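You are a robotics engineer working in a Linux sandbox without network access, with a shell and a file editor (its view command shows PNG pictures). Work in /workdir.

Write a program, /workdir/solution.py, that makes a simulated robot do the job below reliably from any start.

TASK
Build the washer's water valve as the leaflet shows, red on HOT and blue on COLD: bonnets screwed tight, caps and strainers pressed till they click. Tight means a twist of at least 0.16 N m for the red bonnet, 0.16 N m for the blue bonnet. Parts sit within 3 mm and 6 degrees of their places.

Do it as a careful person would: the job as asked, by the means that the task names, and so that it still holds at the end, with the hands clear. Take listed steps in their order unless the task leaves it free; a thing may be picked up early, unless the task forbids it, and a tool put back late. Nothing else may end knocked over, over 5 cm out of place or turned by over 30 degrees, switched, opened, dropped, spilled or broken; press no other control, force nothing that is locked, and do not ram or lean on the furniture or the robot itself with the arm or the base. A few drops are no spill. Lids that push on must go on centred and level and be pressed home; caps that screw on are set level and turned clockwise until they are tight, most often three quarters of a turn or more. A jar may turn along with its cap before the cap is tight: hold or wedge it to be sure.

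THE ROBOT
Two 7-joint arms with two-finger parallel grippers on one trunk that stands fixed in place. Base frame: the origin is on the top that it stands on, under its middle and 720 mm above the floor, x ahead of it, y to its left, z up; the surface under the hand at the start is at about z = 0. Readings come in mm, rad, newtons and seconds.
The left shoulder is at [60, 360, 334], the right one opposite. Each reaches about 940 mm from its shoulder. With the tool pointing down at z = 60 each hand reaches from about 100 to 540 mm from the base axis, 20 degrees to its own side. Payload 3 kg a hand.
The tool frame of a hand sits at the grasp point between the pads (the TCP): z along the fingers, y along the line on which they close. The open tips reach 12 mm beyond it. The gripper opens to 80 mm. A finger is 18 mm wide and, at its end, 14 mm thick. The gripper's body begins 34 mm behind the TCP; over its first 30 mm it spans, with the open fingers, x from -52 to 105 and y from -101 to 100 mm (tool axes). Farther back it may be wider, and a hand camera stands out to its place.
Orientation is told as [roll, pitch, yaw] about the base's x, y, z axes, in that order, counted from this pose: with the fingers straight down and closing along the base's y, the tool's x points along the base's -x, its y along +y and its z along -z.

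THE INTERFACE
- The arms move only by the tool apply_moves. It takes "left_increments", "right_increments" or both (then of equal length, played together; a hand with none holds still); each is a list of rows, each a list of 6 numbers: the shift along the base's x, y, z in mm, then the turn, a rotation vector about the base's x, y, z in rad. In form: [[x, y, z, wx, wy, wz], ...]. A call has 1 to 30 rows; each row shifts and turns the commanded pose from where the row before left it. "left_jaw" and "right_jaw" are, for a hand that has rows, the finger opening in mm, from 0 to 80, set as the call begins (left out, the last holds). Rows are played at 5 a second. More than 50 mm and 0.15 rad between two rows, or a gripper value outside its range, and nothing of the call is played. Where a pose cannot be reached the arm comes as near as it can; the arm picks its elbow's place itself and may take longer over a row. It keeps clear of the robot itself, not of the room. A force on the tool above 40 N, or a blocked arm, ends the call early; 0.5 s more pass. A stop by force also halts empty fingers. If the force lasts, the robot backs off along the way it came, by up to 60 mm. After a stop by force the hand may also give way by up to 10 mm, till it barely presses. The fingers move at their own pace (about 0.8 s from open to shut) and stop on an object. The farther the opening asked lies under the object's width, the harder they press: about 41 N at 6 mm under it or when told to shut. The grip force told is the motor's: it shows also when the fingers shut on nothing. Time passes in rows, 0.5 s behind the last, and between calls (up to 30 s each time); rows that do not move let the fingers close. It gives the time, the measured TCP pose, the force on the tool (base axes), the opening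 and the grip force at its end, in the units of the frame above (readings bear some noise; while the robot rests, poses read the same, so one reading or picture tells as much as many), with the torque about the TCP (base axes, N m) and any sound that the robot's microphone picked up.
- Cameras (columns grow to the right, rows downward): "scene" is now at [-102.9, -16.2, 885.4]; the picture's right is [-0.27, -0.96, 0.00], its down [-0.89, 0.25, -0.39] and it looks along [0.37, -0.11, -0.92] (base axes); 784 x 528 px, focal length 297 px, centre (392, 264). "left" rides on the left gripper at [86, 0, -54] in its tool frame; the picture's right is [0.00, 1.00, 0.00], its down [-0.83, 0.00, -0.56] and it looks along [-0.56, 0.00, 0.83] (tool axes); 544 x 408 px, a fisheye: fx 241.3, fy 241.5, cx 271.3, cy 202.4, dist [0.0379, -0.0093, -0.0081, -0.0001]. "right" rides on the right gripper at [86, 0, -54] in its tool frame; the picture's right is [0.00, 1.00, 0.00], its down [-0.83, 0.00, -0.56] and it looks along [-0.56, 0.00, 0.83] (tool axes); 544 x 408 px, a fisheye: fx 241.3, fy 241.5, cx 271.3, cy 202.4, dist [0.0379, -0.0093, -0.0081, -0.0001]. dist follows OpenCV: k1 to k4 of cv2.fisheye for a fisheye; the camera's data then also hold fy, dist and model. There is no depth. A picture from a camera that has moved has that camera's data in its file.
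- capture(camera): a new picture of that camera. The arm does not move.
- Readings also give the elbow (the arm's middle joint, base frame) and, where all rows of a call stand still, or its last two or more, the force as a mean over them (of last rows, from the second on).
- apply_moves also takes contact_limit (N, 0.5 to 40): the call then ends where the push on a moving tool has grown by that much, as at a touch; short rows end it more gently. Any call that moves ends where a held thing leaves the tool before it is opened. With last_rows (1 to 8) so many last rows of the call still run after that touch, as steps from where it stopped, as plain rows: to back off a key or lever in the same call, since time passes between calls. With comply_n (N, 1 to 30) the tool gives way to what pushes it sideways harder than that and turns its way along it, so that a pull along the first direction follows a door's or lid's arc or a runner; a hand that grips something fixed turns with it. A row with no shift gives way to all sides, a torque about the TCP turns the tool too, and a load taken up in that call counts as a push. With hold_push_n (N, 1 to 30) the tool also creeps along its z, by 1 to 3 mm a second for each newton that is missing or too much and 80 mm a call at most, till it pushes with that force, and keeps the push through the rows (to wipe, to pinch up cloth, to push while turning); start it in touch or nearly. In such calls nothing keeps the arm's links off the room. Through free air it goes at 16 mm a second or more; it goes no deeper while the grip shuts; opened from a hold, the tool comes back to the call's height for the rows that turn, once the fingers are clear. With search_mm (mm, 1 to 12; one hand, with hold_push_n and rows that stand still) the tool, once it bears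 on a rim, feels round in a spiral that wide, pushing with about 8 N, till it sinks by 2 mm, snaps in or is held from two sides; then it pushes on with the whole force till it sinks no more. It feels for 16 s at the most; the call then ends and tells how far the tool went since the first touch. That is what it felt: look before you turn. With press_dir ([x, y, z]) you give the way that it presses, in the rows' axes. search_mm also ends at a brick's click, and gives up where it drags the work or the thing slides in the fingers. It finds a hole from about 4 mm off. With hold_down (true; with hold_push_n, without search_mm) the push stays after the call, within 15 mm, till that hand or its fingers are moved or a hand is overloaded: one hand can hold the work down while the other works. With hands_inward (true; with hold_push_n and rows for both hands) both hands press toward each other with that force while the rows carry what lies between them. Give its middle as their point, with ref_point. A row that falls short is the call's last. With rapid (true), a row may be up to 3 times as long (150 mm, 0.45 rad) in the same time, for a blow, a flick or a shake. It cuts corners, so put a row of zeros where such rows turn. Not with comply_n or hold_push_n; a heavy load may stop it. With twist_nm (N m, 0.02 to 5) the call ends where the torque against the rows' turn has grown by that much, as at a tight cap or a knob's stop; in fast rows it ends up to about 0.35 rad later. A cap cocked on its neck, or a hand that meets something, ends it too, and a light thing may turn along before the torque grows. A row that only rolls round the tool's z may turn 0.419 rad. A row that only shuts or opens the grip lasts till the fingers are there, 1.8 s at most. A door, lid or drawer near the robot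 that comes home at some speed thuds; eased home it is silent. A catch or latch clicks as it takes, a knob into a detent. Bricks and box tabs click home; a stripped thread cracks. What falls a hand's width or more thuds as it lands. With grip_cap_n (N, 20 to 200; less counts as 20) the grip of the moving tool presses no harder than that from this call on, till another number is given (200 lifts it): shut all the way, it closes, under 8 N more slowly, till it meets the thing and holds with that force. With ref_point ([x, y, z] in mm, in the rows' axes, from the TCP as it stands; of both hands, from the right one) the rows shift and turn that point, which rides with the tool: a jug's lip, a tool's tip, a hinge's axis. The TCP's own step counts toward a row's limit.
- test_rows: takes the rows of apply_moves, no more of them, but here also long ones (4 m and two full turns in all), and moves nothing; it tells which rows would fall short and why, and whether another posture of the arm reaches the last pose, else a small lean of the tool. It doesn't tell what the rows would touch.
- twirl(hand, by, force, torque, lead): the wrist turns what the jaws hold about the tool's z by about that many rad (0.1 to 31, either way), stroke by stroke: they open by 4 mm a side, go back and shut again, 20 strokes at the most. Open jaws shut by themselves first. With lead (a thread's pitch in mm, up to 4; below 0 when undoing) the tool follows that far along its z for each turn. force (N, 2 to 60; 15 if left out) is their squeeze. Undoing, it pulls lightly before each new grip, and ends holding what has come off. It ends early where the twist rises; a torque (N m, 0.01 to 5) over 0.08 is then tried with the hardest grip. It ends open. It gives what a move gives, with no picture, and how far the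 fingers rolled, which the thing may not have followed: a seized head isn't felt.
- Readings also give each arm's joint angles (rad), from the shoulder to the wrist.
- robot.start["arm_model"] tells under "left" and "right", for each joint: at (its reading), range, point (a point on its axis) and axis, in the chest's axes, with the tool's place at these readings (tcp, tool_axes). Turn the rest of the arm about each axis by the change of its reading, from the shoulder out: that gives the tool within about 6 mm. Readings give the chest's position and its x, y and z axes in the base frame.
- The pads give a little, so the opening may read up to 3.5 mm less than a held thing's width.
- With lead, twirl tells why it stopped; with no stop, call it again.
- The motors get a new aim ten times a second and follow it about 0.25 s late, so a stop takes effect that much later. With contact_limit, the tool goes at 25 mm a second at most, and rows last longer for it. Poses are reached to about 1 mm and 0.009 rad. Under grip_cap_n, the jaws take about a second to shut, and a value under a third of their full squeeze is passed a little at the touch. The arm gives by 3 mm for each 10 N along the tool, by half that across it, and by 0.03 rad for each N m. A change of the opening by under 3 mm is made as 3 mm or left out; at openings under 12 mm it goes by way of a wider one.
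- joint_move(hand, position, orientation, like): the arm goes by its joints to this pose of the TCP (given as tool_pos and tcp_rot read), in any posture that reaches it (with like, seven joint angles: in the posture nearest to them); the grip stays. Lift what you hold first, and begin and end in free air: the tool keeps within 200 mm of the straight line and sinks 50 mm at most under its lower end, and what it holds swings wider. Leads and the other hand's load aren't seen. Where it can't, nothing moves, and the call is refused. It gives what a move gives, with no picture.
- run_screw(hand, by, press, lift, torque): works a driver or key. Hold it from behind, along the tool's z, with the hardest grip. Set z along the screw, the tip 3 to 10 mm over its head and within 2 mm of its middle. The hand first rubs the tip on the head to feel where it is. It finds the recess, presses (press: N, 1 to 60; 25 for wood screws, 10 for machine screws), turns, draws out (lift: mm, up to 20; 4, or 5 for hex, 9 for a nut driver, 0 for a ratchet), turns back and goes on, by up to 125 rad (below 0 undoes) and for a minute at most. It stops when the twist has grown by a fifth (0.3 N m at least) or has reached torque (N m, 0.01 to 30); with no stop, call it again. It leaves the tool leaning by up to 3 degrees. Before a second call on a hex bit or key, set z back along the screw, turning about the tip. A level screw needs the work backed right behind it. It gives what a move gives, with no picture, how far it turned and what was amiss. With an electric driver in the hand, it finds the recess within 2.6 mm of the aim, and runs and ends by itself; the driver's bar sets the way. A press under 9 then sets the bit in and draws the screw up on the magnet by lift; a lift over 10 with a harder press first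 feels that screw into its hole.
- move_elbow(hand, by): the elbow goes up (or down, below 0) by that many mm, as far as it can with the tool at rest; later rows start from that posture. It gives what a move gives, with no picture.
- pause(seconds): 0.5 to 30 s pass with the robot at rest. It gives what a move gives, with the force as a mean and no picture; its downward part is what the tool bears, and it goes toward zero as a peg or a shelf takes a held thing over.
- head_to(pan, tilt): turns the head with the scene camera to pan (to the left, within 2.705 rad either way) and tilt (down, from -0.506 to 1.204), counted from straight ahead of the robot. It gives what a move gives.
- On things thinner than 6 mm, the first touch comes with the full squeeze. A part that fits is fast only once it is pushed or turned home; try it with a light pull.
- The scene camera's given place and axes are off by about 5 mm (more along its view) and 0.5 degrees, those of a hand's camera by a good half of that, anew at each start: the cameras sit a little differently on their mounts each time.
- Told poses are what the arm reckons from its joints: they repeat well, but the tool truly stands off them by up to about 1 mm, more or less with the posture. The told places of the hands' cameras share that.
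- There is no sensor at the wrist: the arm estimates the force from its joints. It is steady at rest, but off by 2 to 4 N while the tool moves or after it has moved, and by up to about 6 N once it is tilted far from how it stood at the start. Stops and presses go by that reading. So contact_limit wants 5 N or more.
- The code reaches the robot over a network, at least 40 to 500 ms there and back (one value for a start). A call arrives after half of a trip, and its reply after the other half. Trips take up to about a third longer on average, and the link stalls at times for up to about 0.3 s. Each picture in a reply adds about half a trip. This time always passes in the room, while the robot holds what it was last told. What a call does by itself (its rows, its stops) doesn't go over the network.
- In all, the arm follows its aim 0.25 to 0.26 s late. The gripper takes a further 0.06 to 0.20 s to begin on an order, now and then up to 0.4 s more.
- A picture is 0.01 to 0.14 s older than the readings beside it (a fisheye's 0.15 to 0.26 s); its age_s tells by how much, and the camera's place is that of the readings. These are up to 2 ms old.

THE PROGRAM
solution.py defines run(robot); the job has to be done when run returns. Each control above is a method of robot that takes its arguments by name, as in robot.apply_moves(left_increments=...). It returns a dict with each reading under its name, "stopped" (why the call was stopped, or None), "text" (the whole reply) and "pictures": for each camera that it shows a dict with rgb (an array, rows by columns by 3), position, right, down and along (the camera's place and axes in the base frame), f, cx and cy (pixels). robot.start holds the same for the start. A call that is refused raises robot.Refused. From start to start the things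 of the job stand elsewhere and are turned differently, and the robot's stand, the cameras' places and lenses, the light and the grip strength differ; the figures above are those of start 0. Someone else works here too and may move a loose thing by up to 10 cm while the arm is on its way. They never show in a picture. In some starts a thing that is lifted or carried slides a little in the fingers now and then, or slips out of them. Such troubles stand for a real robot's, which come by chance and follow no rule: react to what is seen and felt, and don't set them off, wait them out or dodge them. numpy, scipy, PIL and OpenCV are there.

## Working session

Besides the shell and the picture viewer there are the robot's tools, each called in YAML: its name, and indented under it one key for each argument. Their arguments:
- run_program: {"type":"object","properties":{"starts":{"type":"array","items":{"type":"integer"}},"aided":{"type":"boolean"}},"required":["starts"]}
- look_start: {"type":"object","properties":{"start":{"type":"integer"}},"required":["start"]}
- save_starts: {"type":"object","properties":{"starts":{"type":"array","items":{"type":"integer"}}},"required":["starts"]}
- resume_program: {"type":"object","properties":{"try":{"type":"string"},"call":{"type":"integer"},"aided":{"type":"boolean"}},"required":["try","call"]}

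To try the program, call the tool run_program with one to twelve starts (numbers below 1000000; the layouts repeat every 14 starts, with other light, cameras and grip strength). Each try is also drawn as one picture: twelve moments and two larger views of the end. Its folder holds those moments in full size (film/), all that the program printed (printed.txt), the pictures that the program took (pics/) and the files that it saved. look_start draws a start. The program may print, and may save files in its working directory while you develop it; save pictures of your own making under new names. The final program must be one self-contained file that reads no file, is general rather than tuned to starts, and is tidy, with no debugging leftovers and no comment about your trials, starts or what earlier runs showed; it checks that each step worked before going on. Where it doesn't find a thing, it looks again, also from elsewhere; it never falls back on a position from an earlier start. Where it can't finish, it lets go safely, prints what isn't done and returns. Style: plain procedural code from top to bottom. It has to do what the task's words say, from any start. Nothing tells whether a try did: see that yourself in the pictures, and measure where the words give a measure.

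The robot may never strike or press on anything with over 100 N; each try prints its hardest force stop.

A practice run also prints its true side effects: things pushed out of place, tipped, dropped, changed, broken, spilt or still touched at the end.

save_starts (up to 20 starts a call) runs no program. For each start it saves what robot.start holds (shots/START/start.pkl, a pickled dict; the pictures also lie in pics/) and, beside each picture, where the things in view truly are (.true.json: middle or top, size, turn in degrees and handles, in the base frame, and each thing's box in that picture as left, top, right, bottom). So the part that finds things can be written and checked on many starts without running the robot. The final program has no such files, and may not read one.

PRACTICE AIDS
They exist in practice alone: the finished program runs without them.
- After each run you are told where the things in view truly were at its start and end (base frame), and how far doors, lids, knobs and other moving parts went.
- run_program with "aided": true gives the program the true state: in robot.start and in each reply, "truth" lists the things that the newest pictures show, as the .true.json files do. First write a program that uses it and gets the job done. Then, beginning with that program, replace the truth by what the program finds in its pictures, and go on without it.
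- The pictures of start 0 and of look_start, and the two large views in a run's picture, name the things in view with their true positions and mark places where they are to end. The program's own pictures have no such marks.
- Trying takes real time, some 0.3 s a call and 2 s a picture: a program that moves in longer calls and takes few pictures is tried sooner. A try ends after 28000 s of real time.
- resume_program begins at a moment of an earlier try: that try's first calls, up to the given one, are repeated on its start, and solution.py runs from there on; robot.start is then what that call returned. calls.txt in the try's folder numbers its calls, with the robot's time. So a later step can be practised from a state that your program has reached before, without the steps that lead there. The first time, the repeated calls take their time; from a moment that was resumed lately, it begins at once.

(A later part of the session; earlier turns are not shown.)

View /workdir/a.png

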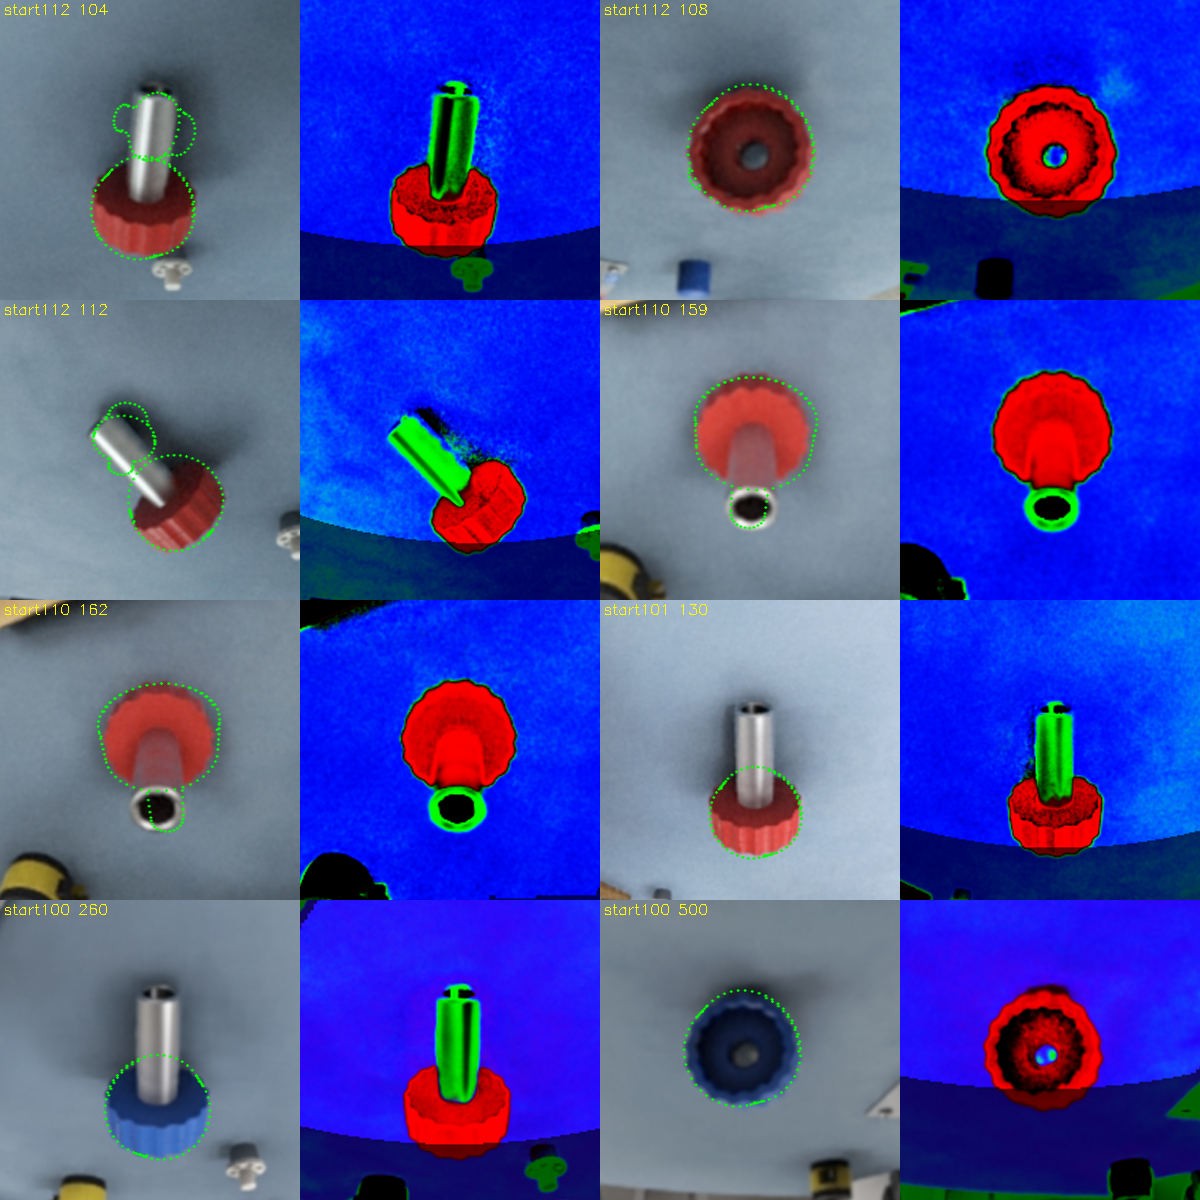

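```bash
cd /workdir && ls -la . src dev && wc -l src/*.py && cat src/10_head.py src/20_shapes.py
```

```text
.:
total 11208
drwxr-xr-x  8 agent agent    4096 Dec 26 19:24 .
drwxr-xr-x 22 root  root     4096 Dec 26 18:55 ..
-rw-r--r--  1 agent agent 1521968 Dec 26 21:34 a.png
-rw-r--r--  1 agent agent  200318 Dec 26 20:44 b.png
-rw-r--r--  1 agent agent 1599504 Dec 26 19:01 c.png
drwxr-xr-x  2 agent agent    4096 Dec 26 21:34 dev
-rw-r--r--  1 agent agent 3521382 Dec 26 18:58 m0.png
-rw-r--r--  1 agent agent 4517852 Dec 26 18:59 m1.png
drwxr-xr-x  2 agent agent    4096 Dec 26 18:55 pics
drwxr-xr-x 25 agent agent    4096 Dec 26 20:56 runs
drwxr-xr-x 36 agent agent    4096 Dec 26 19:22 shots
-rw-r--r--  1 agent agent   75223 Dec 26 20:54 solution.py
drwxr-xr-x  2 agent agent    4096 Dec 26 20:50 src
drwxr-xr-x  3 agent agent    4096 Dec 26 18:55 start0

dev:
total 860
drwxr-xr-x 2 agent agent   4096 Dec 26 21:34 .
drwxr-xr-x 8 agent agent   4096 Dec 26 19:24 ..
-rw-r--r-- 1 agent agent 747250 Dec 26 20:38 colours.pkl
-rw-r--r-- 1 agent agent   1506 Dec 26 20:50 common.py
-rw-r--r-- 1 agent agent   1031 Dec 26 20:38 data.py
-rw-r--r-- 1 agent agent   2087 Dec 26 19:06 e1.py
-rw-r--r-- 1 agent agent   2655 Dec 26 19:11 e2.py
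-rw-r--r-- 1 agent agent   9544 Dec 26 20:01 e3.py
-rw-r--r-- 1 agent agent   1454 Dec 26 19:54 e4.py
-rw-r--r-- 1 agent agent    984 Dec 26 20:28 e5.py
-rw-r--r-- 1 agent agent    221 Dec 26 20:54 ed.py
-rw-r--r-- 1 agent agent   3946 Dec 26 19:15 fitvalve.py
-rw-r--r-- 1 agent agent   2680 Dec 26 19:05 kin.py
-rw-r--r-- 1 agent agent    804 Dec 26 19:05 kin0.py
-rw-r--r-- 1 agent agent    717 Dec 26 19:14 mont.py
-rw-r--r-- 1 agent agent   1550 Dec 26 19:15 parts.py
-rw-r--r-- 1 agent agent   1125 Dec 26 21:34 replay.py
-rw-r--r-- 1 agent agent    873 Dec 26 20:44 t10.py
-rw-r--r-- 1 agent agent   1845 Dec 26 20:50 t11.py
-rw-r--r-- 1 agent agent   1495 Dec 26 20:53 t12.py
-rw-r--r-- 1 agent agent   1073 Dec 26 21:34 t13.py
-rw-r--r-- 1 agent agent   1164 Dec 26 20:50 t2.py
-rw-r--r-- 1 agent agent   1021 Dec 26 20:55 t4.py
-rw-r--r-- 1 agent agent    798 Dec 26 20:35 t5.py
-rw-r--r-- 1 agent agent   1691 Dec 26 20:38 t6.py
-rw-r--r-- 1 agent agent   1411 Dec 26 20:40 t7.py
-rw-r--r-- 1 agent agent   2240 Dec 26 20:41 t8.py
-rw-r--r-- 1 agent agent   2317 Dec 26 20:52 t9.py
-rw-r--r-- 1 agent agent   4170 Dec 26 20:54 trace.py
-rw-r--r-- 1 agent agent   1829 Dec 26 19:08 undist.py

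src:
total 104
drwxr-xr-x 2 agent agent 4096 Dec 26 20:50 .
drwxr-xr-x 8 agent agent 4096 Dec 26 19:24 ..
-rw-r--r-- 1 agent agent 1628 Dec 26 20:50 10_head.py
-rw-r--r-- 1 agent agent 3842 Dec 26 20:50 20_shapes.py
-rw-r--r-- 1 agent agent 7014 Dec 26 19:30 30_kin.py
-rw-r--r-- 1 agent agent 7681 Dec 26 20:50 40_plan.py
-rw-r--r-- 1 agent agent 4684 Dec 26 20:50 45_move.py
-rw-r--r-- 1 agent agent 6243 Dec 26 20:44 50_camera.py
-rw-r--r-- 1 agent agent 7086 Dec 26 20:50 55_edges.py
-rw-r--r-- 1 agent agent 8955 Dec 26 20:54 60_find.py
-rw-r--r-- 1 agent agent 7210 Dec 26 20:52 65_world.py
-rw-r--r-- 1 agent agent 6438 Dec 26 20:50 70_choose.py
-rw-r--r-- 1 agent agent 4967 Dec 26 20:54 80_handle.py
-rw-r--r-- 1 agent agent 4484 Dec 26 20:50 85_fit.py
-rw-r--r-- 1 agent agent  821 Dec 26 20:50 90_run.py
   62 src/10_head.py
   94 src/20_shapes.py
  140 src/30_kin.py
  162 src/40_plan.py
  118 src/45_move.py
  135 src/50_camera.py
  144 src/55_edges.py
  152 src/60_find.py
  163 src/65_world.py
  127 src/70_choose.py
  131 src/80_handle.py
  123 src/85_fit.py
   19 src/90_run.py
 1570 total
"""Builds the washer's water valve in the leaflet's order:
diaphragms, bonnets, plungers, coils, caps, strainers.

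Lengths are in mm, angles in rad. A pose is a 4 x 4 matrix in the base frame.
"""
import cv2
import numpy as np
from scipy.spatial.distance import cdist
from scipy.spatial.transform import Rotation

UP = np.array([0.0, 0.0, 1.0])
HANDS = ("left", "right")
S = {}  # all that is known about the robot and the room during a run


class Trouble(Exception):
    """A step did not work."""


# ---------------------------------------------------------------- poses

def pose(position=(0, 0, 0), turn=(0, 0, 0)):
    """The pose with this position and rotation vector."""
    T = np.eye(4)
    T[:3, :3] = cv2.Rodrigues(np.array(turn, float))[0]
    T[:3, 3] = position
    return T


def apply(T, points):
    return np.asarray(points, float) @ T[:3, :3].T + T[:3, 3]


def shifted(T, by):
    return pose(by) @ T


def nudged(T, values):
    """The pose shifted and turned about its own origin, along the base's axes."""
    out = pose(turn=values[3:]) @ T
    out[:3, 3] = T[:3, 3] + values[:3]
    return out


def unit(v):
    return v / np.maximum(np.linalg.norm(v, axis=-1, keepdims=True), 1e-9)


def turn_between(A, B):
    return Rotation.from_matrix(B[:3, :3] @ A[:3, :3].T).as_rotvec()


def heading(T):
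    """The pose's turn about the vertical, told by its level y axis."""
    return np.arctan2(-T[0, 1], T[1, 1])


def tool_pose(position, yaw, lean=0.0):
    """The fingers point down; a positive lean raises the camera's side."""
    return pose(position, yaw * UP) @ pose(turn=(0, np.pi + lean, 0))


# ---------------------------------------------------------------- shapes

def drum(radius, z0, z1, colour, x=0.0, y=0.0):
    return pose((x, y, (z0 + z1) / 2)), np.array([radius, radius, (z1 - z0) / 2]), True, colour


def block(x0, x1, y0, y1, z0, z1, colour):
    low, high = np.array([x0, y0, z0], float), np.array([x1, y1, z1], float)
    return pose((low + high) / 2), (high - low) / 2, False, colour


def placed(T, shape):
    return [(T @ piece[0],) + piece[1:] for piece in shape]


# Each part stands on the origin of its own frame; the coil's terminals point along y.
SHAPES = {
    "diaphragm": [drum(9, 0, 1.3, "black"), drum(12.5, 1.3, 4.7, "black"), drum(8.2, 4.7, 6.2, "black"),
                  drum(8.2, 6.2, 7.4, "cream"), drum(3.7, 7.4, 18, "cream")],
    "plunger": [drum(4, 0, 52, "steel"), drum(4.8, 1.2, 51, "steel")],
    "coil": [drum(18, 0, 6, "black"), drum(18, 6, 28, "yellow"), drum(18, 28, 34, "black"),
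             block(-7.5, 7.5, 16, 24, 17, 29, "black"), block(-4.4, -3.6, 24, 31, 20, 26, "yellow"),
             block(3.6, 4.4, 24, 31, 20, 26, "yellow")],
    "strainer": [drum(8.4, 0, 6, "gauze"), drum(9.4, 5, 13, "gauze"), drum(12.5, 13, 15, "white"),
                 drum(4.6, 15, 28, "white")],
    "holder": [block(-55, 55, -20, 20, 0, 22, "wood")],
    "leaflet": [(pose((0, -20.5, 132.5), (1.053, 0, 0)), np.array([210, 152.5, 1]), False, "paper"),
                (pose((0, 75.5, 132.5), (1.724, 0, 0)), np.array([210, 134, 1]), False, "paper"),
                block(-210, 210, -96, 96, 0, 1, "paper")],
}
HOLDER_HOLES = [(-28, 0, 6), (28, 0, 6)]

# The valve's frame lies on the table midway between the seats, with y toward the outlet.
SEAT_X = {"red": -40.0, "blue": 40.0}
INLET_Y = -56.0
SHAPES["valve"] = [block(-85, 85, -85, 35, 0, 3, "plate"),
                   block(-22, 22, -11, 11, 12, 35, "cream"), block(-7, 7, 0, 57, 17, 31, "cream")]
for _colour, _x in SEAT_X.items():
    SHAPES[_colour + " bonnet"] = [drum(20, 0, 17, _colour), drum(21.3, 1, 16, _colour), drum(7.5, 17, 60, "steel")]
    SHAPES[_colour + " cap"] = [drum(12.7, 0, 23.5, _colour), drum(11.2, 23.5, 26, _colour)]
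    SHAPES["valve"] += [
        drum(20, 3, 43.9, "cream", _x), drum(3.75, 43.9, 44, "black", _x),
        block(_x - 10, _x + 10, INLET_Y, 0, 8, 28, "cream"),
        drum(13.7, 3, 40.9, "cream", _x, INLET_Y), drum(10.2, 40.9, 41, "bore", _x, INLET_Y),
        drum(14.3, 24, 28, _colour, _x, INLET_Y),
        block(_x - 18, _x + 18, -83.5, -72.5, 3, 3.1, _colour)]

# The corners of the leaflet, which stands like a tent and whose face leans back along its y.
LEAFLET = np.array([(x, y, z) for x in (-210, 210) for y, z in ((-96, 0), (55, 265), (96, 0))], float)


def family(kind):
    return kind.split()[-1]


def shape_of(thing):
    return placed(thing["pose"], SHAPES[thing["kind"]])


def shapes_of(things):
    return [piece for thing in things for piece in shape_of(thing)]


def tilt_of(thing):
    return np.arccos(np.clip(thing["pose"][2, 2], -1, 1))


def is_upright(thing):
    return tilt_of(thing) < 0.4


def reach_along(shape, direction):
    """How far a shape reaches in a direction."""
    ends = []
    for T, half, is_round, _ in shape:
        x, y, z = np.abs(direction @ T[:3, :3]) * half
        ends.append(T[:3, 3] @ direction + z + (np.hypot(x, y) if is_round else x + y))
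    return max(ends)


def middle_height(kind):
    return reach_along(SHAPES[kind], UP) / 2


def middle_of(thing):
    return apply(thing["pose"], middle_height(thing["kind"]) * UP)


def rest_pose(kind, spot, yaw, tilt):
    """The pose of a thing that touches the table, tilted toward yaw, with its middle over the spot."""
    T = pose(spot, yaw * UP) @ pose(turn=(0, tilt, 0)) @ pose(-middle_height(kind) * UP)
    return shifted(T, reach_along(placed(T, SHAPES[kind]), -UP) * UP)
```

```bash
cd /workdir && cat src/50_camera.py src/55_edges.py
```

```text
# ---------------------------------------------------------------- cameras

def camera_pose(picture):
    T = np.eye(4)
    axes = np.stack([picture["right"], picture["down"], picture["along"]], 1)
    T[:3, :3] = Rotation.from_matrix(axes).as_matrix()
    T[:3, 3] = picture["position"]
    return T


def lens_factor(view, angle):
    return np.polyval(np.r_[view["dist"][::-1], 1], angle ** 2)


def project(view, points):
    x, y, z = np.moveaxis((np.asarray(points, float) - view["pose"][:3, 3]) @ view["pose"][:3, :3], -1, 0)
    if view["dist"] is None:
        scale = 1 / np.maximum(z, 1.0)
    else:
        r = np.hypot(x, y) + 1e-9
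        angle = np.arctan2(r, z)
        scale = angle * lens_factor(view, np.minimum(angle, 1.3)) / r
    return np.stack([x * scale, y * scale], -1) * view["focal"] + view["centre"]


def rays(view, pixels):
    flat = (np.asarray(pixels, float) - view["centre"]) / view["focal"]
    ahead = np.ones_like(flat[..., :1])
    if view["dist"] is not None:
        r = angle = np.linalg.norm(flat, axis=-1, keepdims=True) + 1e-9
        for _ in range(6):
            angle = r / lens_factor(view, np.minimum(angle, 1.3))
        flat, ahead = flat / r * np.sin(angle), np.cos(angle)
    return unit(np.concatenate([flat, ahead], -1)) @ view["pose"][:3, :3].T


def on_level(view, pixels, z=0.0):
    """Where the pixels' rays meet the height z."""
    eye, d = view["pose"][:3, 3], rays(view, pixels)
    return eye + d * (z - eye[2]) / np.minimum(d[..., 2:], -1e-3)


def sample(image, pixels, how=cv2.INTER_LINEAR):
    """The image's values at an array of pixels; zero outside it."""
    at = np.asarray(pixels, np.float32)
    grid = at if at.ndim == 3 else at.reshape(1, -1, 2)
    return cv2.remap(image, grid, None, how).reshape(at.shape[:-1] + image.shape[2:])


def make_view(camera, picture):
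    """A picture with its corrected camera pose and its colours counted from the table's."""
    rgb = cv2.GaussianBlur(picture["rgb"].astype(np.float32), (0, 0), 0.7)
    fisheye = picture.get("model") == "fisheye"
    view = {"camera": camera, "rgb": rgb, "told": camera_pose(picture),
            "dist": np.array(picture["dist"]) if fisheye else None,
            "focal": np.array([picture["f"], picture.get("fy", picture["f"])]),
            "centre": np.array([picture["cx"], picture["cy"]])}
    view["pose"] = view["told"] @ S["mount"].get(camera, np.eye(4))
    view["pixels"] = np.dstack(np.meshgrid(np.arange(rgb.shape[1]), np.arange(rgb.shape[0]))).astype(float)
    view["rays"] = rays(view, view["pixels"][::2, ::2] + 0.5)
    view["blur"] = 3.0 if camera in S["mount"] else 9.0
    view["lit"] = np.linalg.norm(view["pixels"] - view["centre"], axis=2) < (262 if fisheye else 1e4)
    r, g, b = np.moveaxis(np.log(rgb + 10), 2, 0)
    light, warmth, green = np.log(picture["rgb"] + np.float32(10)).mean(2), r - b, g - (r + b) / 2
    usable = view["lit"] & (light > 3.8) & (warmth > -0.62)
    table = usable & (warmth < np.percentile(warmth[usable], 3) + 0.08)
    warmth, green = warmth - np.median(warmth[table]), green - np.median(green[table])
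    view["table"] = usable & (np.abs(warmth) < 0.1)
    weight = view["table"].astype(np.float32)
    around = ((cv2.blur(light * weight, (41, 41)) + 0.01 * np.median(light[table]))
              / (cv2.blur(weight, (41, 41)) + 0.01))
    view["colour"] = np.dstack([light - around, warmth, green]).astype(np.float32)
    view["hidden"] = robot_mask(view)
    return view


def cast(shape, eye, directions):
    """For each ray: the distance to the shape and the number of the piece that it meets, or -1."""
    depth = np.full(directions.shape[:-1], np.inf)
    piece = np.full(directions.shape[:-1], -1)
    for k, (T, half, is_round, _) in enumerate(shape):
        o, d = (eye - T[:3, 3]) @ T[:3, :3], directions @ T[:3, :3] + 1e-12
        middle, spread = -o / d, half / np.abs(d)
        near, far = middle - spread, middle + spread
        if is_round:
            a, b = d[..., 0] ** 2 + d[..., 1] ** 2, d[..., :2] @ o[:2]
            square = b * b - a * (o[:2] @ o[:2] - half[0] ** 2)
            root = np.sqrt(np.maximum(square, 0))
            near = np.maximum(near[..., 2], (-b - root) / a)
            far = np.minimum(far[..., 2], (-b + root) / a)
        else:
            near, far = near.max(-1), far.min(-1)
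        hit = (near < far) & (near > 0) & (near < depth)
        depth[hit], piece[hit] = near[hit], k
    return depth, piece


def draw_balls(view, mask, balls, spare):
    """Marks the pixels that the balls cover."""
    seen = balls[:, :3] - view["pose"][:3, 3]
    distance = np.linalg.norm(seen, axis=1)
    for towards, far, radius in zip(unit(seen), distance, balls[:, 3] + spare):
        if far > 1.3 * radius and towards @ view["pose"][:3, 2] > -0.1:
            u = unit(np.cross(towards, (0.3, 0.5, 0.8)))
            ring = np.cos(RING)[:, None] * u + np.sin(RING)[:, None] * np.cross(towards, u)
            points = view["pose"][:3, 3] + towards * np.sqrt(far ** 2 - radius ** 2) + ring * radius
            draw_hull(view, mask, points)


def draw_hull(view, mask, points):
    pixels = np.clip(project(view, points), -3000, 3000).round().astype(np.int32)
    cv2.fillConvexPoly(mask, cv2.convexHull(pixels), 1)


RING = np.arange(12) * np.pi / 6


def robot_mask(view):
    mask = np.zeros(view["rgb"].shape[:2], np.uint8)
    draw_balls(view, mask, POST_BALLS[:-1], 8)
    for hand in HANDS:
        draw_balls(view, mask, np.array([(x, 360 * SIDE[hand] + y, 8, 26) for x in (-75, -40, -5, 30, 65) for y in (-76, 76)]), 0)
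        balls = robot_balls(hand, S["joints"][hand], S["jaw"][hand])[0]
        if hand == view["camera"]:
            draw_balls(view, mask, balls[:13], 4)
            draw_balls(view, mask, balls[len(ARM_BALLS):len(ARM_BALLS) + len(HAND_BALLS)], 1)
            for side in (-1, 1):
                for y0, y1, z0, z1 in ((0, 15, -12, 13), (8, 27, -36, -6)):
                    corners = [(x, side * (S["jaw"][hand] / 2 + y), z) for x in (-10, 10) for y in (y0, y1) for z in (z0, z1)]
                    draw_hull(view, mask, apply(S["tool"][hand], corners))
        else:
            draw_balls(view, mask, balls, 8)
    return (mask > 0) | ~view["lit"]


# ---------------------------------------------------------------- fitting shapes to edges
# An edge point is a row: place, direction, and +1 or -1 where its outer or inner side is the lighter one.

def ring_edge(x, y, z, radius, sign=0, count=32):
    a = (np.arange(count) + 0.5) * 2 * np.pi / count
    c, s, zero = np.cos(a), np.sin(a), np.zeros(count)
    return np.stack([x + radius * c, y + radius * s, z + zero, -s, c, zero, sign + zero], 1)


def line_edge(a, b):
    a, b = np.array(a, float), np.array(b, float)
    count = int(np.sqrt(np.linalg.norm(b - a)) * 1.4) + 1
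    along = (np.arange(count)[:, None] + 0.5) / count
    return np.concatenate([a + along * (b - a), np.tile(np.r_[unit(b - a), 0], (count, 1))], 1)


def moved_edges(T, edges):
    return np.concatenate([apply(T, edges[:, :3]), edges[:, 3:6] @ T[:3, :3].T, edges[:, 6:]], 1)


def valve_edges():
    edges = [line_edge((-85, y, 3), (85, y, 3)) for y in (-85, 35)]
    for x in SEAT_X.values():
        side = 85 * np.sign(x)
        edges += [ring_edge(x, 0, 44, 3.75, 1, 24), ring_edge(x, 0, 50, 13.75, 1), ring_edge(x, 0, 50, 16.7, -1),
                  ring_edge(x, INLET_Y, 41, 10.2, 1, 40), ring_edge(x, INLET_Y, 41, 13.7, -1),
                  line_edge((side, -85, 3), (side, 35, 3))]
    return np.concatenate(edges)


def shape_edges(shape, eye):
    """The edges between colours that a shape shows to the eye, both in the shape's frame."""
    edges = []
    for T, (a, b, c), is_round, _ in shape:
        if is_round:
            x, y, _ = apply(np.linalg.inv(T), eye)
            own = [ring_edge(0, 0, z, a, 0, int(12 + 1.6 * a)) for z in (-c, c)]
            if np.hypot(x, y) > 1.2 * a:
                for t in np.arctan2(y, x) + np.arccos(a / np.hypot(x, y)) * np.array([-1, 1]):
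                    own.append(line_edge((a * np.cos(t), a * np.sin(t), -c), (a * np.cos(t), a * np.sin(t), c)))
        else:
            corners = np.array([(i * a, j * b, k * c) for i in (-1, 1) for j in (-1, 1) for k in (-1, 1)])
            own = [line_edge(corners[i], corners[i + bit]) for i in range(8) for bit in (1, 2, 4)
                   if not i & bit and np.abs(corners[i] - corners[i + bit]).max() > 5]
        edges.append(moved_edges(T, np.concatenate(own)))
    edges = np.concatenate(edges)
    across = 0.7 * unit(np.cross(edges[:, :3] - eye, edges[:, 3:6]))
    colours = np.array([piece[3] for piece in shape] + ["none"])
    one, two = (colours[cast(shape, eye, unit(edges[:, :3] + side * across - eye))[1]] for side in (-1, 1))
    return edges[one != two]


def in_sight(view, points, shape):
    eye = view["pose"][:3, 3]
    depth, _ = cast(shape, eye, unit(points - eye))
    free = sample((~view["hidden"]).astype(np.uint8), project(view, points), cv2.INTER_NEAREST) > 0
    return free & (depth > np.linalg.norm(points - eye, axis=1) - 0.6)


def find_edges(view, edges, reach):
    """Where the picture shows each edge point: pixel, normal and weight."""
    at = project(view, edges[:, :3])
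    normal = unit(project(view, edges[:, :3] + 0.1 * edges[:, 3:6]) - at)[:, ::-1] * (-1, 1)
    steps = np.arange(-reach, reach + 0.01, 0.25)
    profile = sample(view["rgb"], at[:, None] + steps[:, None] * normal[:, None], cv2.INTER_CUBIC)
    slope = np.gradient(profile, axis=1)
    sign = edges[:, 6:]
    strength = np.where(sign == 0, np.linalg.norm(slope, axis=2) / 1.7, sign * slope.mean(2))
    best = (strength * (1 - 0.4 * (steps / reach) ** 2)).argmax(1).clip(1, len(steps) - 2)
    before, peak, after = (strength[np.arange(len(best)), best + k] for k in (-1, 0, 1))
    offset = steps[best] + (0.125 * (before - after) / np.minimum(before - 2 * peak + after, -1e-6)).clip(-0.5, 0.5)
    clear = (peak > 1.0) & (np.abs(offset) < reach - 0.3)
    return at + offset[:, None] * normal, normal, np.where(clear, np.minimum(peak / 4, 1), 0)


def fit_edges(sights, spread, reaches):
    """The values that lay edges onto the pictures, and the share of the edges that is found there.

    A sight is (edges in their own frame, the shape that may hide them, a function from the values to
    the view and the edges' pose); spread tells how far from zero each value is expected to lie."""
    values, spread = np.zeros(len(spread)), np.array(spread, float)
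    for reach in reaches:
        matches = []
        for edges, hiding, placing in sights:
            view, T = placing(values)
            seen = edges[in_sight(view, apply(T, edges[:, :3]), hiding(T))]
            if len(seen):
                matches.append((placing, seen[:, :3], find_edges(view, moved_edges(T, seen), reach)))
        if not matches:
            return values, 0.0

        def offsets(v):
            return np.concatenate([((project(view, apply(T, points)) - at) * normal).sum(1)
                                   for placing, points, (at, normal, _) in matches for view, T in [placing(v)]])

        weight = np.concatenate([found[2] for _, _, found in matches])
        for _ in range(3):
            off = offsets(values)
            J = np.stack([(offsets(values + 0.01 * step) - off) * 100 for step in np.diag(spread)], 1)
            trust = weight / (1 + (off / (0.22 * reach)) ** 2) / (0.35 * reach) ** 2
            gain = (J.T * trust) @ J + np.eye(len(spread))
            values = values - spread * np.linalg.solve(gain, (J.T * trust) @ off + values / spread)
    return values, np.mean((weight > 0) & (np.abs(offsets(values)) < 0.9))


def held_shape():
    return placed(S["tool"][S["working"]], shape_of(S["held"])) if S["held"] else []


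def valve_sight(placing):
    rest = shapes_of(S["fixed"][1:] + S["loose"]) + held_shape()
    return valve_edges(), lambda T: placed(T, SHAPES["valve"]) + rest, placing


def calibrate(views, valve):
    """Fits the camera's place on the hand and the valve's pose to pictures from several sides."""
    def placing(view):
        return lambda v: (dict(view, pose=view["told"] @ pose(v[:3], v[3:6])),
                          nudged(valve, np.r_[v[6:8], 0, 0, 0, v[8]]))

    values, share = fit_edges([valve_sight(placing(view)) for view in views],
                              [3, 3, 4, 0.006, 0.006, 0.006, 4, 4, 0.03], (9, 7, 5, 4, 3, 2, 2))
    return pose(values[:3], values[3:6]), placing(views[0])(values)[1], share


def fit_valve(view, valve):
    values, share = fit_edges([valve_sight(lambda v: (view, nudged(valve, v)))],
                              [1, 1, 0.4, 0.003, 0.003, 0.005], (3, 2, 2))
    return nudged(valve, values), share


def fit_thing(view, thing, spread, reaches, frame, others=()):
    """Refines a thing's pose; the spread is told along the axes of frame, and about its origin."""
    shape = SHAPES[thing["kind"]]
    edges = shape_edges(shape, apply(np.linalg.inv(thing["pose"]), view["pose"][:3, 3]))
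    own, hiding = np.linalg.inv(frame) @ thing["pose"], shapes_of(others)

    def placing(v):
        return view, frame @ pose(v[:3], v[3:]) @ own

    values, share = fit_edges([(edges, lambda T: placed(T, shape) + hiding, placing)], spread, reaches)
    return placing(values)[1], share
```

```bash
cd /workdir && cat src/60_find.py src/65_world.py
```

```text
# ---------------------------------------------------------------- finding things

COLOURS = {  # light, warmth and green as counted from the table's, and how much each of them varies
    "table": ((-0.15, 0.02, 0), (0.45, 0.1, 0.06)), "black": ((-1.15, 0.28, 0), (0.75, 0.24, 0.09)),
    "cream": ((0.3, 0.43, 0.02), (0.45, 0.14, 0.06)), "white": ((0.35, 0.31, 0), (0.45, 0.14, 0.06)),
    "steel": ((0, 0.28, 0), (0.6, 0.16, 0.08)), "gauze": ((-0.4, 0.1, 0), (0.45, 0.16, 0.06)),
    "plate": ((0.1, 0.28, 0), (0.5, 0.1, 0.06)), "paper": ((0, 0.38, 0), (1.0, 0.25, 0.12)),
    "bore": ((-0.5, 0.52, 0.03), (0.7, 0.16, 0.06)), "wood": ((0, 0.92, 0.08), (0.7, 0.26, 0.09)),
    "yellow": ((-0.35, 1.1, 0.31), (0.7, 0.55, 0.18)), "red": ((-0.3, 1.2, -0.44), (0.9, 0.65, 0.28)),
    "blue": ((-0.3, -0.75, -0.07), (0.9, 0.5, 0.1))}
RESTS = {  # the tilts at which a thing can rest on the table
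    "diaphragm": (0, 2.15), "bonnet": (0, 1.87), "plunger": (0, np.pi / 2), "coil": (0, np.pi / 2),
    "cap": (0, np.pi / 2), "strainer": (0, 1.27, 2.09), "holder": (0,), "valve": (0,), "leaflet": (0,)}
PARTS = ("diaphragm", "red bonnet", "blue bonnet", "plunger", "coil", "red cap", "blue cap", "strainer", "holder")
LEVEL = 14.0  # the height of the plane on which pictures and shapes are compared


def likeness(colour, name):
    mean, spread = np.array(COLOURS[name], np.float32)
    return np.exp(-0.5 * ((((colour - mean) / spread) ** 2).sum(-1)) ** 2 / 2)


def find_table(view):
    """Keeps the table's pose and half size, and the wall along its far side."""
    warmth = view["colour"][..., 1]
    blue = ((warmth > -0.12) & (warmth < 0.15) & (view["colour"][..., 0] > -0.8) & ~view["hidden"]).astype(np.uint8)
    _, labels, stats, _ = cv2.connectedComponentsWithStats(cv2.morphologyEx(blue, cv2.MORPH_OPEN, np.ones((7, 7))))
    large = 1 + np.flatnonzero(stats[1:, 4] > 0.08 * stats[1:, 4].max())
    points = on_level(view, view["pixels"][np.isin(labels, large)])[:, :2]
    middle, size, angle = cv2.minAreaRect(points.astype(np.float32))
    yaw = np.radians(angle) + np.pi / 2 * (size[0] < size[1])
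    yaw += np.pi * (np.dot(middle, (-np.sin(yaw), np.cos(yaw))) < 0)
    S["table"], S["table_half"] = pose((*middle, 0), yaw * UP), np.array([max(size), min(size)]) / 2
    S["wall"] = np.r_[S["table"][:3, 1], S["table"][:3, 1] @ S["table"][:3, 3] + S["table_half"][1] + 10]


def on_table(points, inset):
    return (np.abs(apply(np.linalg.inv(S["table"]), points)[..., :2]) < S["table_half"] - inset).all(-1)


def table_grid(step, inset):
    x, y = (np.linspace(-half, half, int(2 * half / step) + 1) for half in S["table_half"] - inset)
    return apply(S["table"], np.dstack(np.meshgrid(x, y, [0.0])).reshape(-1, 3))


def covered(view, shape, spare):
    """The pixels that a shape covers, if it is grown by spare."""
    grown = [(T, half + spare, is_round, colour) for T, half, is_round, colour in shape]
    depth, _ = cast(grown, view["pose"][:3, 3], view["rays"])
    return cv2.resize((depth < np.inf).astype(np.uint8), view["hidden"].shape[::-1]) > 0


def clear_pixels(view, shape):
    """The pixels that look steeply at the table, past the robot and the given shape."""
    ground = on_level(view, view["pixels"])
    steep = unit(view["pose"][:3, 3] - ground)[..., 2] > 0.45
    return steep & on_table(ground, 14) & ~view["hidden"] & ~covered(view, shape, view["blur"])


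def make_patch(view, clear, middle, half, cell):
    """A square of the picture as seen from above, with each colour's gain over the table's colour."""
    steps = cell * np.arange(-int(half / cell), int(half / cell) + 1)
    points = np.dstack(np.meshgrid(middle[0] + steps, middle[1] + steps, [LEVEL]))
    pixels = project(view, points)
    colour, seen = sample(view["colour"], pixels), sample(clear.astype(np.float32), pixels)
    table = likeness(colour, "table")
    return {"points": points, "cell": cell, "eye": view["pose"][:3, 3], "seen": seen, "other": seen * (1 - table),
            "gain": {name: seen * (1.1 * likeness(colour, name) - table - 0.1) for name in COLOURS}}


def match(patch, kind, T, reach, hiding=()):
    """Shifts a thing by up to reach, from near the patch's middle to where it explains the picture best."""
    n = int(reach / patch["cell"])
    inner = np.s_[n:len(patch["seen"]) - n]
    shape = placed(T, SHAPES[kind])
    _, piece = cast(shape + shapes_of(hiding), patch["eye"], unit(patch["points"][inner, inner] - patch["eye"]))
    piece[piece >= len(shape)] = -1
    names = np.array([p[3] for p in shape] + ["none"])[piece]
    gain = sum(cv2.matchTemplate(patch["gain"][name], (names == name).astype(np.float32), cv2.TM_CCORR)
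               for name in {p[3] for p in shape})
    i, j = np.unravel_index(gain.argmax(), gain.shape)
    seen, other = (patch[key][i:i + len(piece), j:j + len(piece)] for key in ("seen", "other"))
    inside = piece >= 0
    rim = ~inside & (cv2.dilate(inside.astype(np.uint8), np.ones((3, 3)), iterations=int(9 / patch["cell"]) + 1) > 0)
    distance = np.linalg.norm(T[:3, 3] - patch["eye"])
    return {"kind": kind, "pose": shifted(T, patch["cell"] * np.array([j - n, i - n, 0])),
            "gain": gain[i, j] * patch["cell"] ** 2,  # the area that it explains
            "fit": gain[i, j] / (seen[inside].sum() + 1),  # from -1 on bare table to 1 where all colours agree
            "seen": seen[inside].sum() / (inside.sum() + 1),
            "free": (seen - other)[rim].sum() / (rim.sum() + 1),  # the share of its outline that borders on table
            "error": 0.012 * distance + 40 * (1 - seen[rim].sum() / max(rim.sum(), 1))}


def best_thing(view, clear, seed, kinds, size):
    """The thing of about this size that explains the picture near a seed best."""
    cell = max(size / 26, 0.8 * np.linalg.norm(seed - view["pose"][:3, 3]) / view["focal"][0])
    patch = make_patch(view, clear, seed, 1.9 * size, cell)
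    tried = []
    for kind in kinds:
        main = SHAPES[kind][0][3]
        if np.maximum(patch["gain"][main], 0).sum() * cell ** 2 > 40 or main == "gauze":
            for tilt in RESTS[family(kind)]:
                turns = [0] if tilt == 0 and family(kind) not in ("coil", "holder", "valve", "leaflet") else range(12)
                found = [(match(patch, kind, rest_pose(kind, seed, k * np.pi / 6, tilt), 0.65 * size), tilt) for k in turns]
                tried.append(max(found, key=lambda f: f[0]["gain"]))
    refined = []
    for thing, tilt in sorted(tried, key=lambda f: -f[0]["gain"])[:3]:
        for turn in (0.26, 0.13, 0.06):
            middle, yaw = middle_of(thing), heading(thing["pose"])
            patch = make_patch(view, clear, middle, 1.45 * size, cell)
            thing = max((match(patch, thing["kind"], rest_pose(thing["kind"], middle, yaw + k * turn, tilt), 0.2 * size)
                         for k in (0, -1, 1)), key=lambda t: t["gain"])
        refined.append(thing)
    return max(refined, key=lambda t: t["gain"] * (1 if is_upright(t) else 0.85), default=None)


def plungers_in(view, clear, holder):
    """The plungers that stand in the holder's holes; only a hand's camera can tell."""
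    if view["camera"] not in HANDS:
        return []
    holder["pose"], _ = fit_thing(view, holder, [3, 3, 0.1, 1e-3, 1e-3, 0.06], (5, 3, 2), holder["pose"])
    holes = [holder["pose"] @ pose(hole) for hole in HOLDER_HOLES]
    found = [dict(match(make_patch(view, clear, T[:3, 3], 80, 1.2), "plunger", T, 4, [holder]), pose=T) for T in holes]
    return [plunger for plunger in found if plunger["fit"] > 0.15 and plunger["seen"] > 0.5]


def is_plain(thing):
    """Whether a match can be believed; pale parts look like bits of the robot, so they have to stand free."""
    least_free = {"plunger": 0.7, "strainer": 0.5, "diaphragm": 0.4}.get(thing["kind"], 0.15)
    return thing["fit"] > 0.15 and thing["seen"] > 0.35 and thing["free"] > least_free


def find_things(view, clear, kinds, size, middle, reach):
    """The things of these kinds within reach of a place, the plainest first."""
    clear, things = clear.copy(), []
    whole = make_patch(view, clear, middle, reach, size / 10)
    pixels, left = project(view, whole["points"]), whole["other"]
    for _ in range(30):
        heat = cv2.GaussianBlur(left, (0, 0), 1.6)
        if heat.max() < 0.25:
            break
        seed = whole["points"].reshape(-1, 3)[heat.argmax()]
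        thing = best_thing(view, clear, seed, kinds, size)
        if thing and is_plain(thing):
            group = [thing] + (plungers_in(view, clear, thing) if thing["kind"] == "holder" else [])
            things += group
            clear &= ~covered(view, shapes_of(group), view["blur"] / 2)
            left = left * sample(clear.astype(np.float32), pixels)
            if np.linalg.norm(middle_of(thing)[:2] - seed[:2]) > 0.4 * size:
                continue
        left = left * (np.linalg.norm(whole["points"] - seed, axis=2) > 0.4 * size)
    return things
# ---------------------------------------------------------------- keeping track of the things

def look(camera):
    note(S["robot"].pause(seconds=0.5))
    return make_view(camera, S["robot"].capture(camera=camera)["pictures"][camera])


def apart(a, b):
    return np.linalg.norm((middle_of(a) - middle_of(b))[:2])


def is_gone(view, clear, thing):
    """Whether the picture shows bare table where a thing was."""
    patch = make_patch(view, clear, middle_of(thing), 70 + thing["error"], 2)
    best = match(patch, thing["kind"], thing["pose"], min(thing["error"], 12))
    return best["seen"] > 0.9 and best["fit"] < -0.5


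def is_same(old, new):
    """Whether a new sighting stands for an older one; a holder also stands for the plungers that were in it."""
    if new["kind"] == "holder" and old["kind"] == "plunger":
        return is_upright(old) and apart(old, new) < 45
    return (old["kind"] == "holder") == (new["kind"] == "holder") and apart(old, new) < 16 + min(old["error"] + new["error"], 16)


def update_things(view, middle, reach):
    """Brings the list of loose things in line with a picture, within reach of a place; gives what it shows."""
    leaflet = [(T, half + 7, is_round, colour) for T, half, is_round, colour in shape_of(S["leaflet"])]
    clear = clear_pixels(view, shapes_of(S["fixed"]) + leaflet + held_shape())
    kinds = [kind for kind in PARTS if sum(t["kind"] == kind for t in S["fixed"]) < (1 if " " in kind else 2)]
    seen = find_things(view, clear, kinds, 42, middle, reach)
    things = [old for old in S["loose"] if not is_gone(view, clear, old)]
    for new in seen:
        rivals = [old for old in things if is_same(old, new)]
        if all(new["error"] < old["error"] + 2 for old in rivals if (old["kind"], new["kind"]) != ("plunger", "holder")):
            things = [old for old in things if not any(old is rival for rival in rivals)] + [new]
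    S["loose"] = things
    return seen


def look_around(hand, reach=170):
    """A picture from the hand, and the things that it shows near the fingers."""
    view = look(hand)
    return view, update_things(view, S["tool"][hand][:3, 3] + 40 * S["tool"][hand][:3, 2], reach)


def park():
    if S["working"]:
        travel(S["working"], S["rest"][S["working"]])
    S["working"] = None


def work_with(hand):
    if S["working"] != hand:
        park()
    S["working"] = hand


def go_above(hand, tools):
    """Takes the open hand to the handiest of some poses; tells whether it reaches one."""
    found = best_approaches(hand, surroundings(hand), tools, 80, 1, near_posture(hand), 1)
    if found:
        work_with(hand)
        travel(hand, found[0][2])
    return bool(found)


def find_stage(view):
    """Finds the table, the leaflet and the valve in a scene picture; tells whether all are there."""
    find_table(view)
    known = []
    for kind, size in (("leaflet", 330), ("valve", 120)):
        found = find_things(view, clear_pixels(view, shapes_of(known)), [kind], size, S["table"][:3, 3], 750)
        found = [thing for thing in found if thing["fit"] > 0.5]
        if not found:
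            return False
        known.append(max(found, key=lambda thing: thing["gain"]))
    leaflet, valve = known
    leaflet["pose"], _ = fit_thing(view, leaflet, [8, 8, 0.1, 1e-3, 1e-3, 0.04], (4, 3, 2), leaflet["pose"])
    S.update(leaflet=leaflet, fixed=[valve], middle=valve["pose"][:3, 3])
    return True


def calibrate_hand(hand):
    """Looks at the valve from several sides to learn the camera's true place; gives the pictures and the valve."""
    valve, views = S["fixed"][0]["pose"], []
    for turn in (0, 0.8):
        for yaw in turn + np.arange(4) * np.pi / 2:
            tools = [valve @ pose((0, -25, 0)) @ tool_pose((0, 0, 125), yaw, lean) @ pose((-25, 0, 0))
                     for lean in (0, 0.25, -0.25, 0.4)]
            if go_above(hand, tools):
                views.append(look(hand))
        if len(views) < 2:
            continue
        seen = [best_thing(view, clear_pixels(view, shape_of(S["leaflet"])), valve[:3, 3], ["valve"], 90) for view in views]
        offsets = [np.r_[t["pose"][:3, 3] - valve[:3, 3], turn_between(valve, t["pose"])] for t in seen if t]
        mount, fitted, share = calibrate(views, nudged(valve, np.median(offsets or [np.zeros(6)], 0)))
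        if share > 0.6:
            S["mount"][hand] = mount
            return [dict(view, pose=view["told"] @ mount) for view in views], fitted
    raise Trouble(f"the {hand} camera does not make out the valve")


def survey():
    """Finds all things, parks the arms and calibrates the cameras on the valve."""
    first = make_view("scene", S["robot"].start["pictures"]["scene"])
    for pan in (0, 0.4, -0.4, None):
        if find_stage(first):
            break
        if pan is None:
            raise Trouble("the valve or the leaflet is not to be seen")
        note(S["robot"].head_to(pan=pan, tilt=1.15))
        first = look("scene")
    S["builder"] = "left" if S["middle"][1] < 0 else "right"
    S["rest"] = {hand: resting_posture(hand) for hand in HANDS}
    for hand in HANDS:
        slide(hand, shifted(S["tool"][hand], max(355 - S["tool"][hand][2, 3], 0) * UP), jaw=80)
    for hand in (other(S["builder"]), S["builder"]):
        travel(hand, S["rest"][hand])
    second = look("scene")
    find_stage(second)
    views, _ = calibrate_hand(other(S["builder"]))
    more, valve = calibrate_hand(S["builder"])
    shift = valve[:3, 3] - S["middle"]
    S["mount"]["scene"] = np.linalg.inv(second["told"]) @ shifted(second["told"], shift)
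    S["fixed"][0]["pose"], S["middle"] = valve, valve[:3, 3]
    S["leaflet"]["pose"], S["table"] = shifted(S["leaflet"]["pose"], shift), shifted(S["table"], shift)
    for view in (first, second):
        update_things(dict(view, pose=shifted(view["pose"], shift)), S["table"][:3, 3], 750)
    for view in views + more:
        update_things(view, S["middle"], 330)


def known(kind):
    """The loose things of a kind, the surest and nearest first."""
    things = [thing for thing in S["loose"] if thing["kind"] == kind]
    return sorted(things, key=lambda t: np.linalg.norm(middle_of(t) - S["middle"]) + 10 * t["error"] - 500 * t["fit"])


def look_at(spot):
    for hand in sorted(HANDS, key=lambda hand: hand != S["working"]):
        if go_above(hand, [tool_pose((spot[0], spot[1], 150), yaw) for yaw in SPINS[::2]]):
            look_around(hand, 260)
            return


def search(kind):
    """Looks for a part: at likely places, then with the scene camera, then from above all over the table."""
    likely = [thing for thing in S["loose"] if (thing["kind"] == "holder" and kind == "plunger")
              or (thing["kind"] in ("strainer", "diaphragm") and thing["error"] > 8 and thing["fit"] < 0.7)]
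    for thing in likely:
        if not known(kind):
            look_at(middle_of(thing))
    if not known(kind):
        park()
        update_things(look("scene"), S["table"][:3, 3], 750)
    for spot in sorted(table_grid(190, 110), key=lambda spot: np.linalg.norm(spot - S["middle"])):
        if not known(kind):
            look_at(spot)
    if not known(kind):
        raise Trouble(f"no {kind} is to be found")
```

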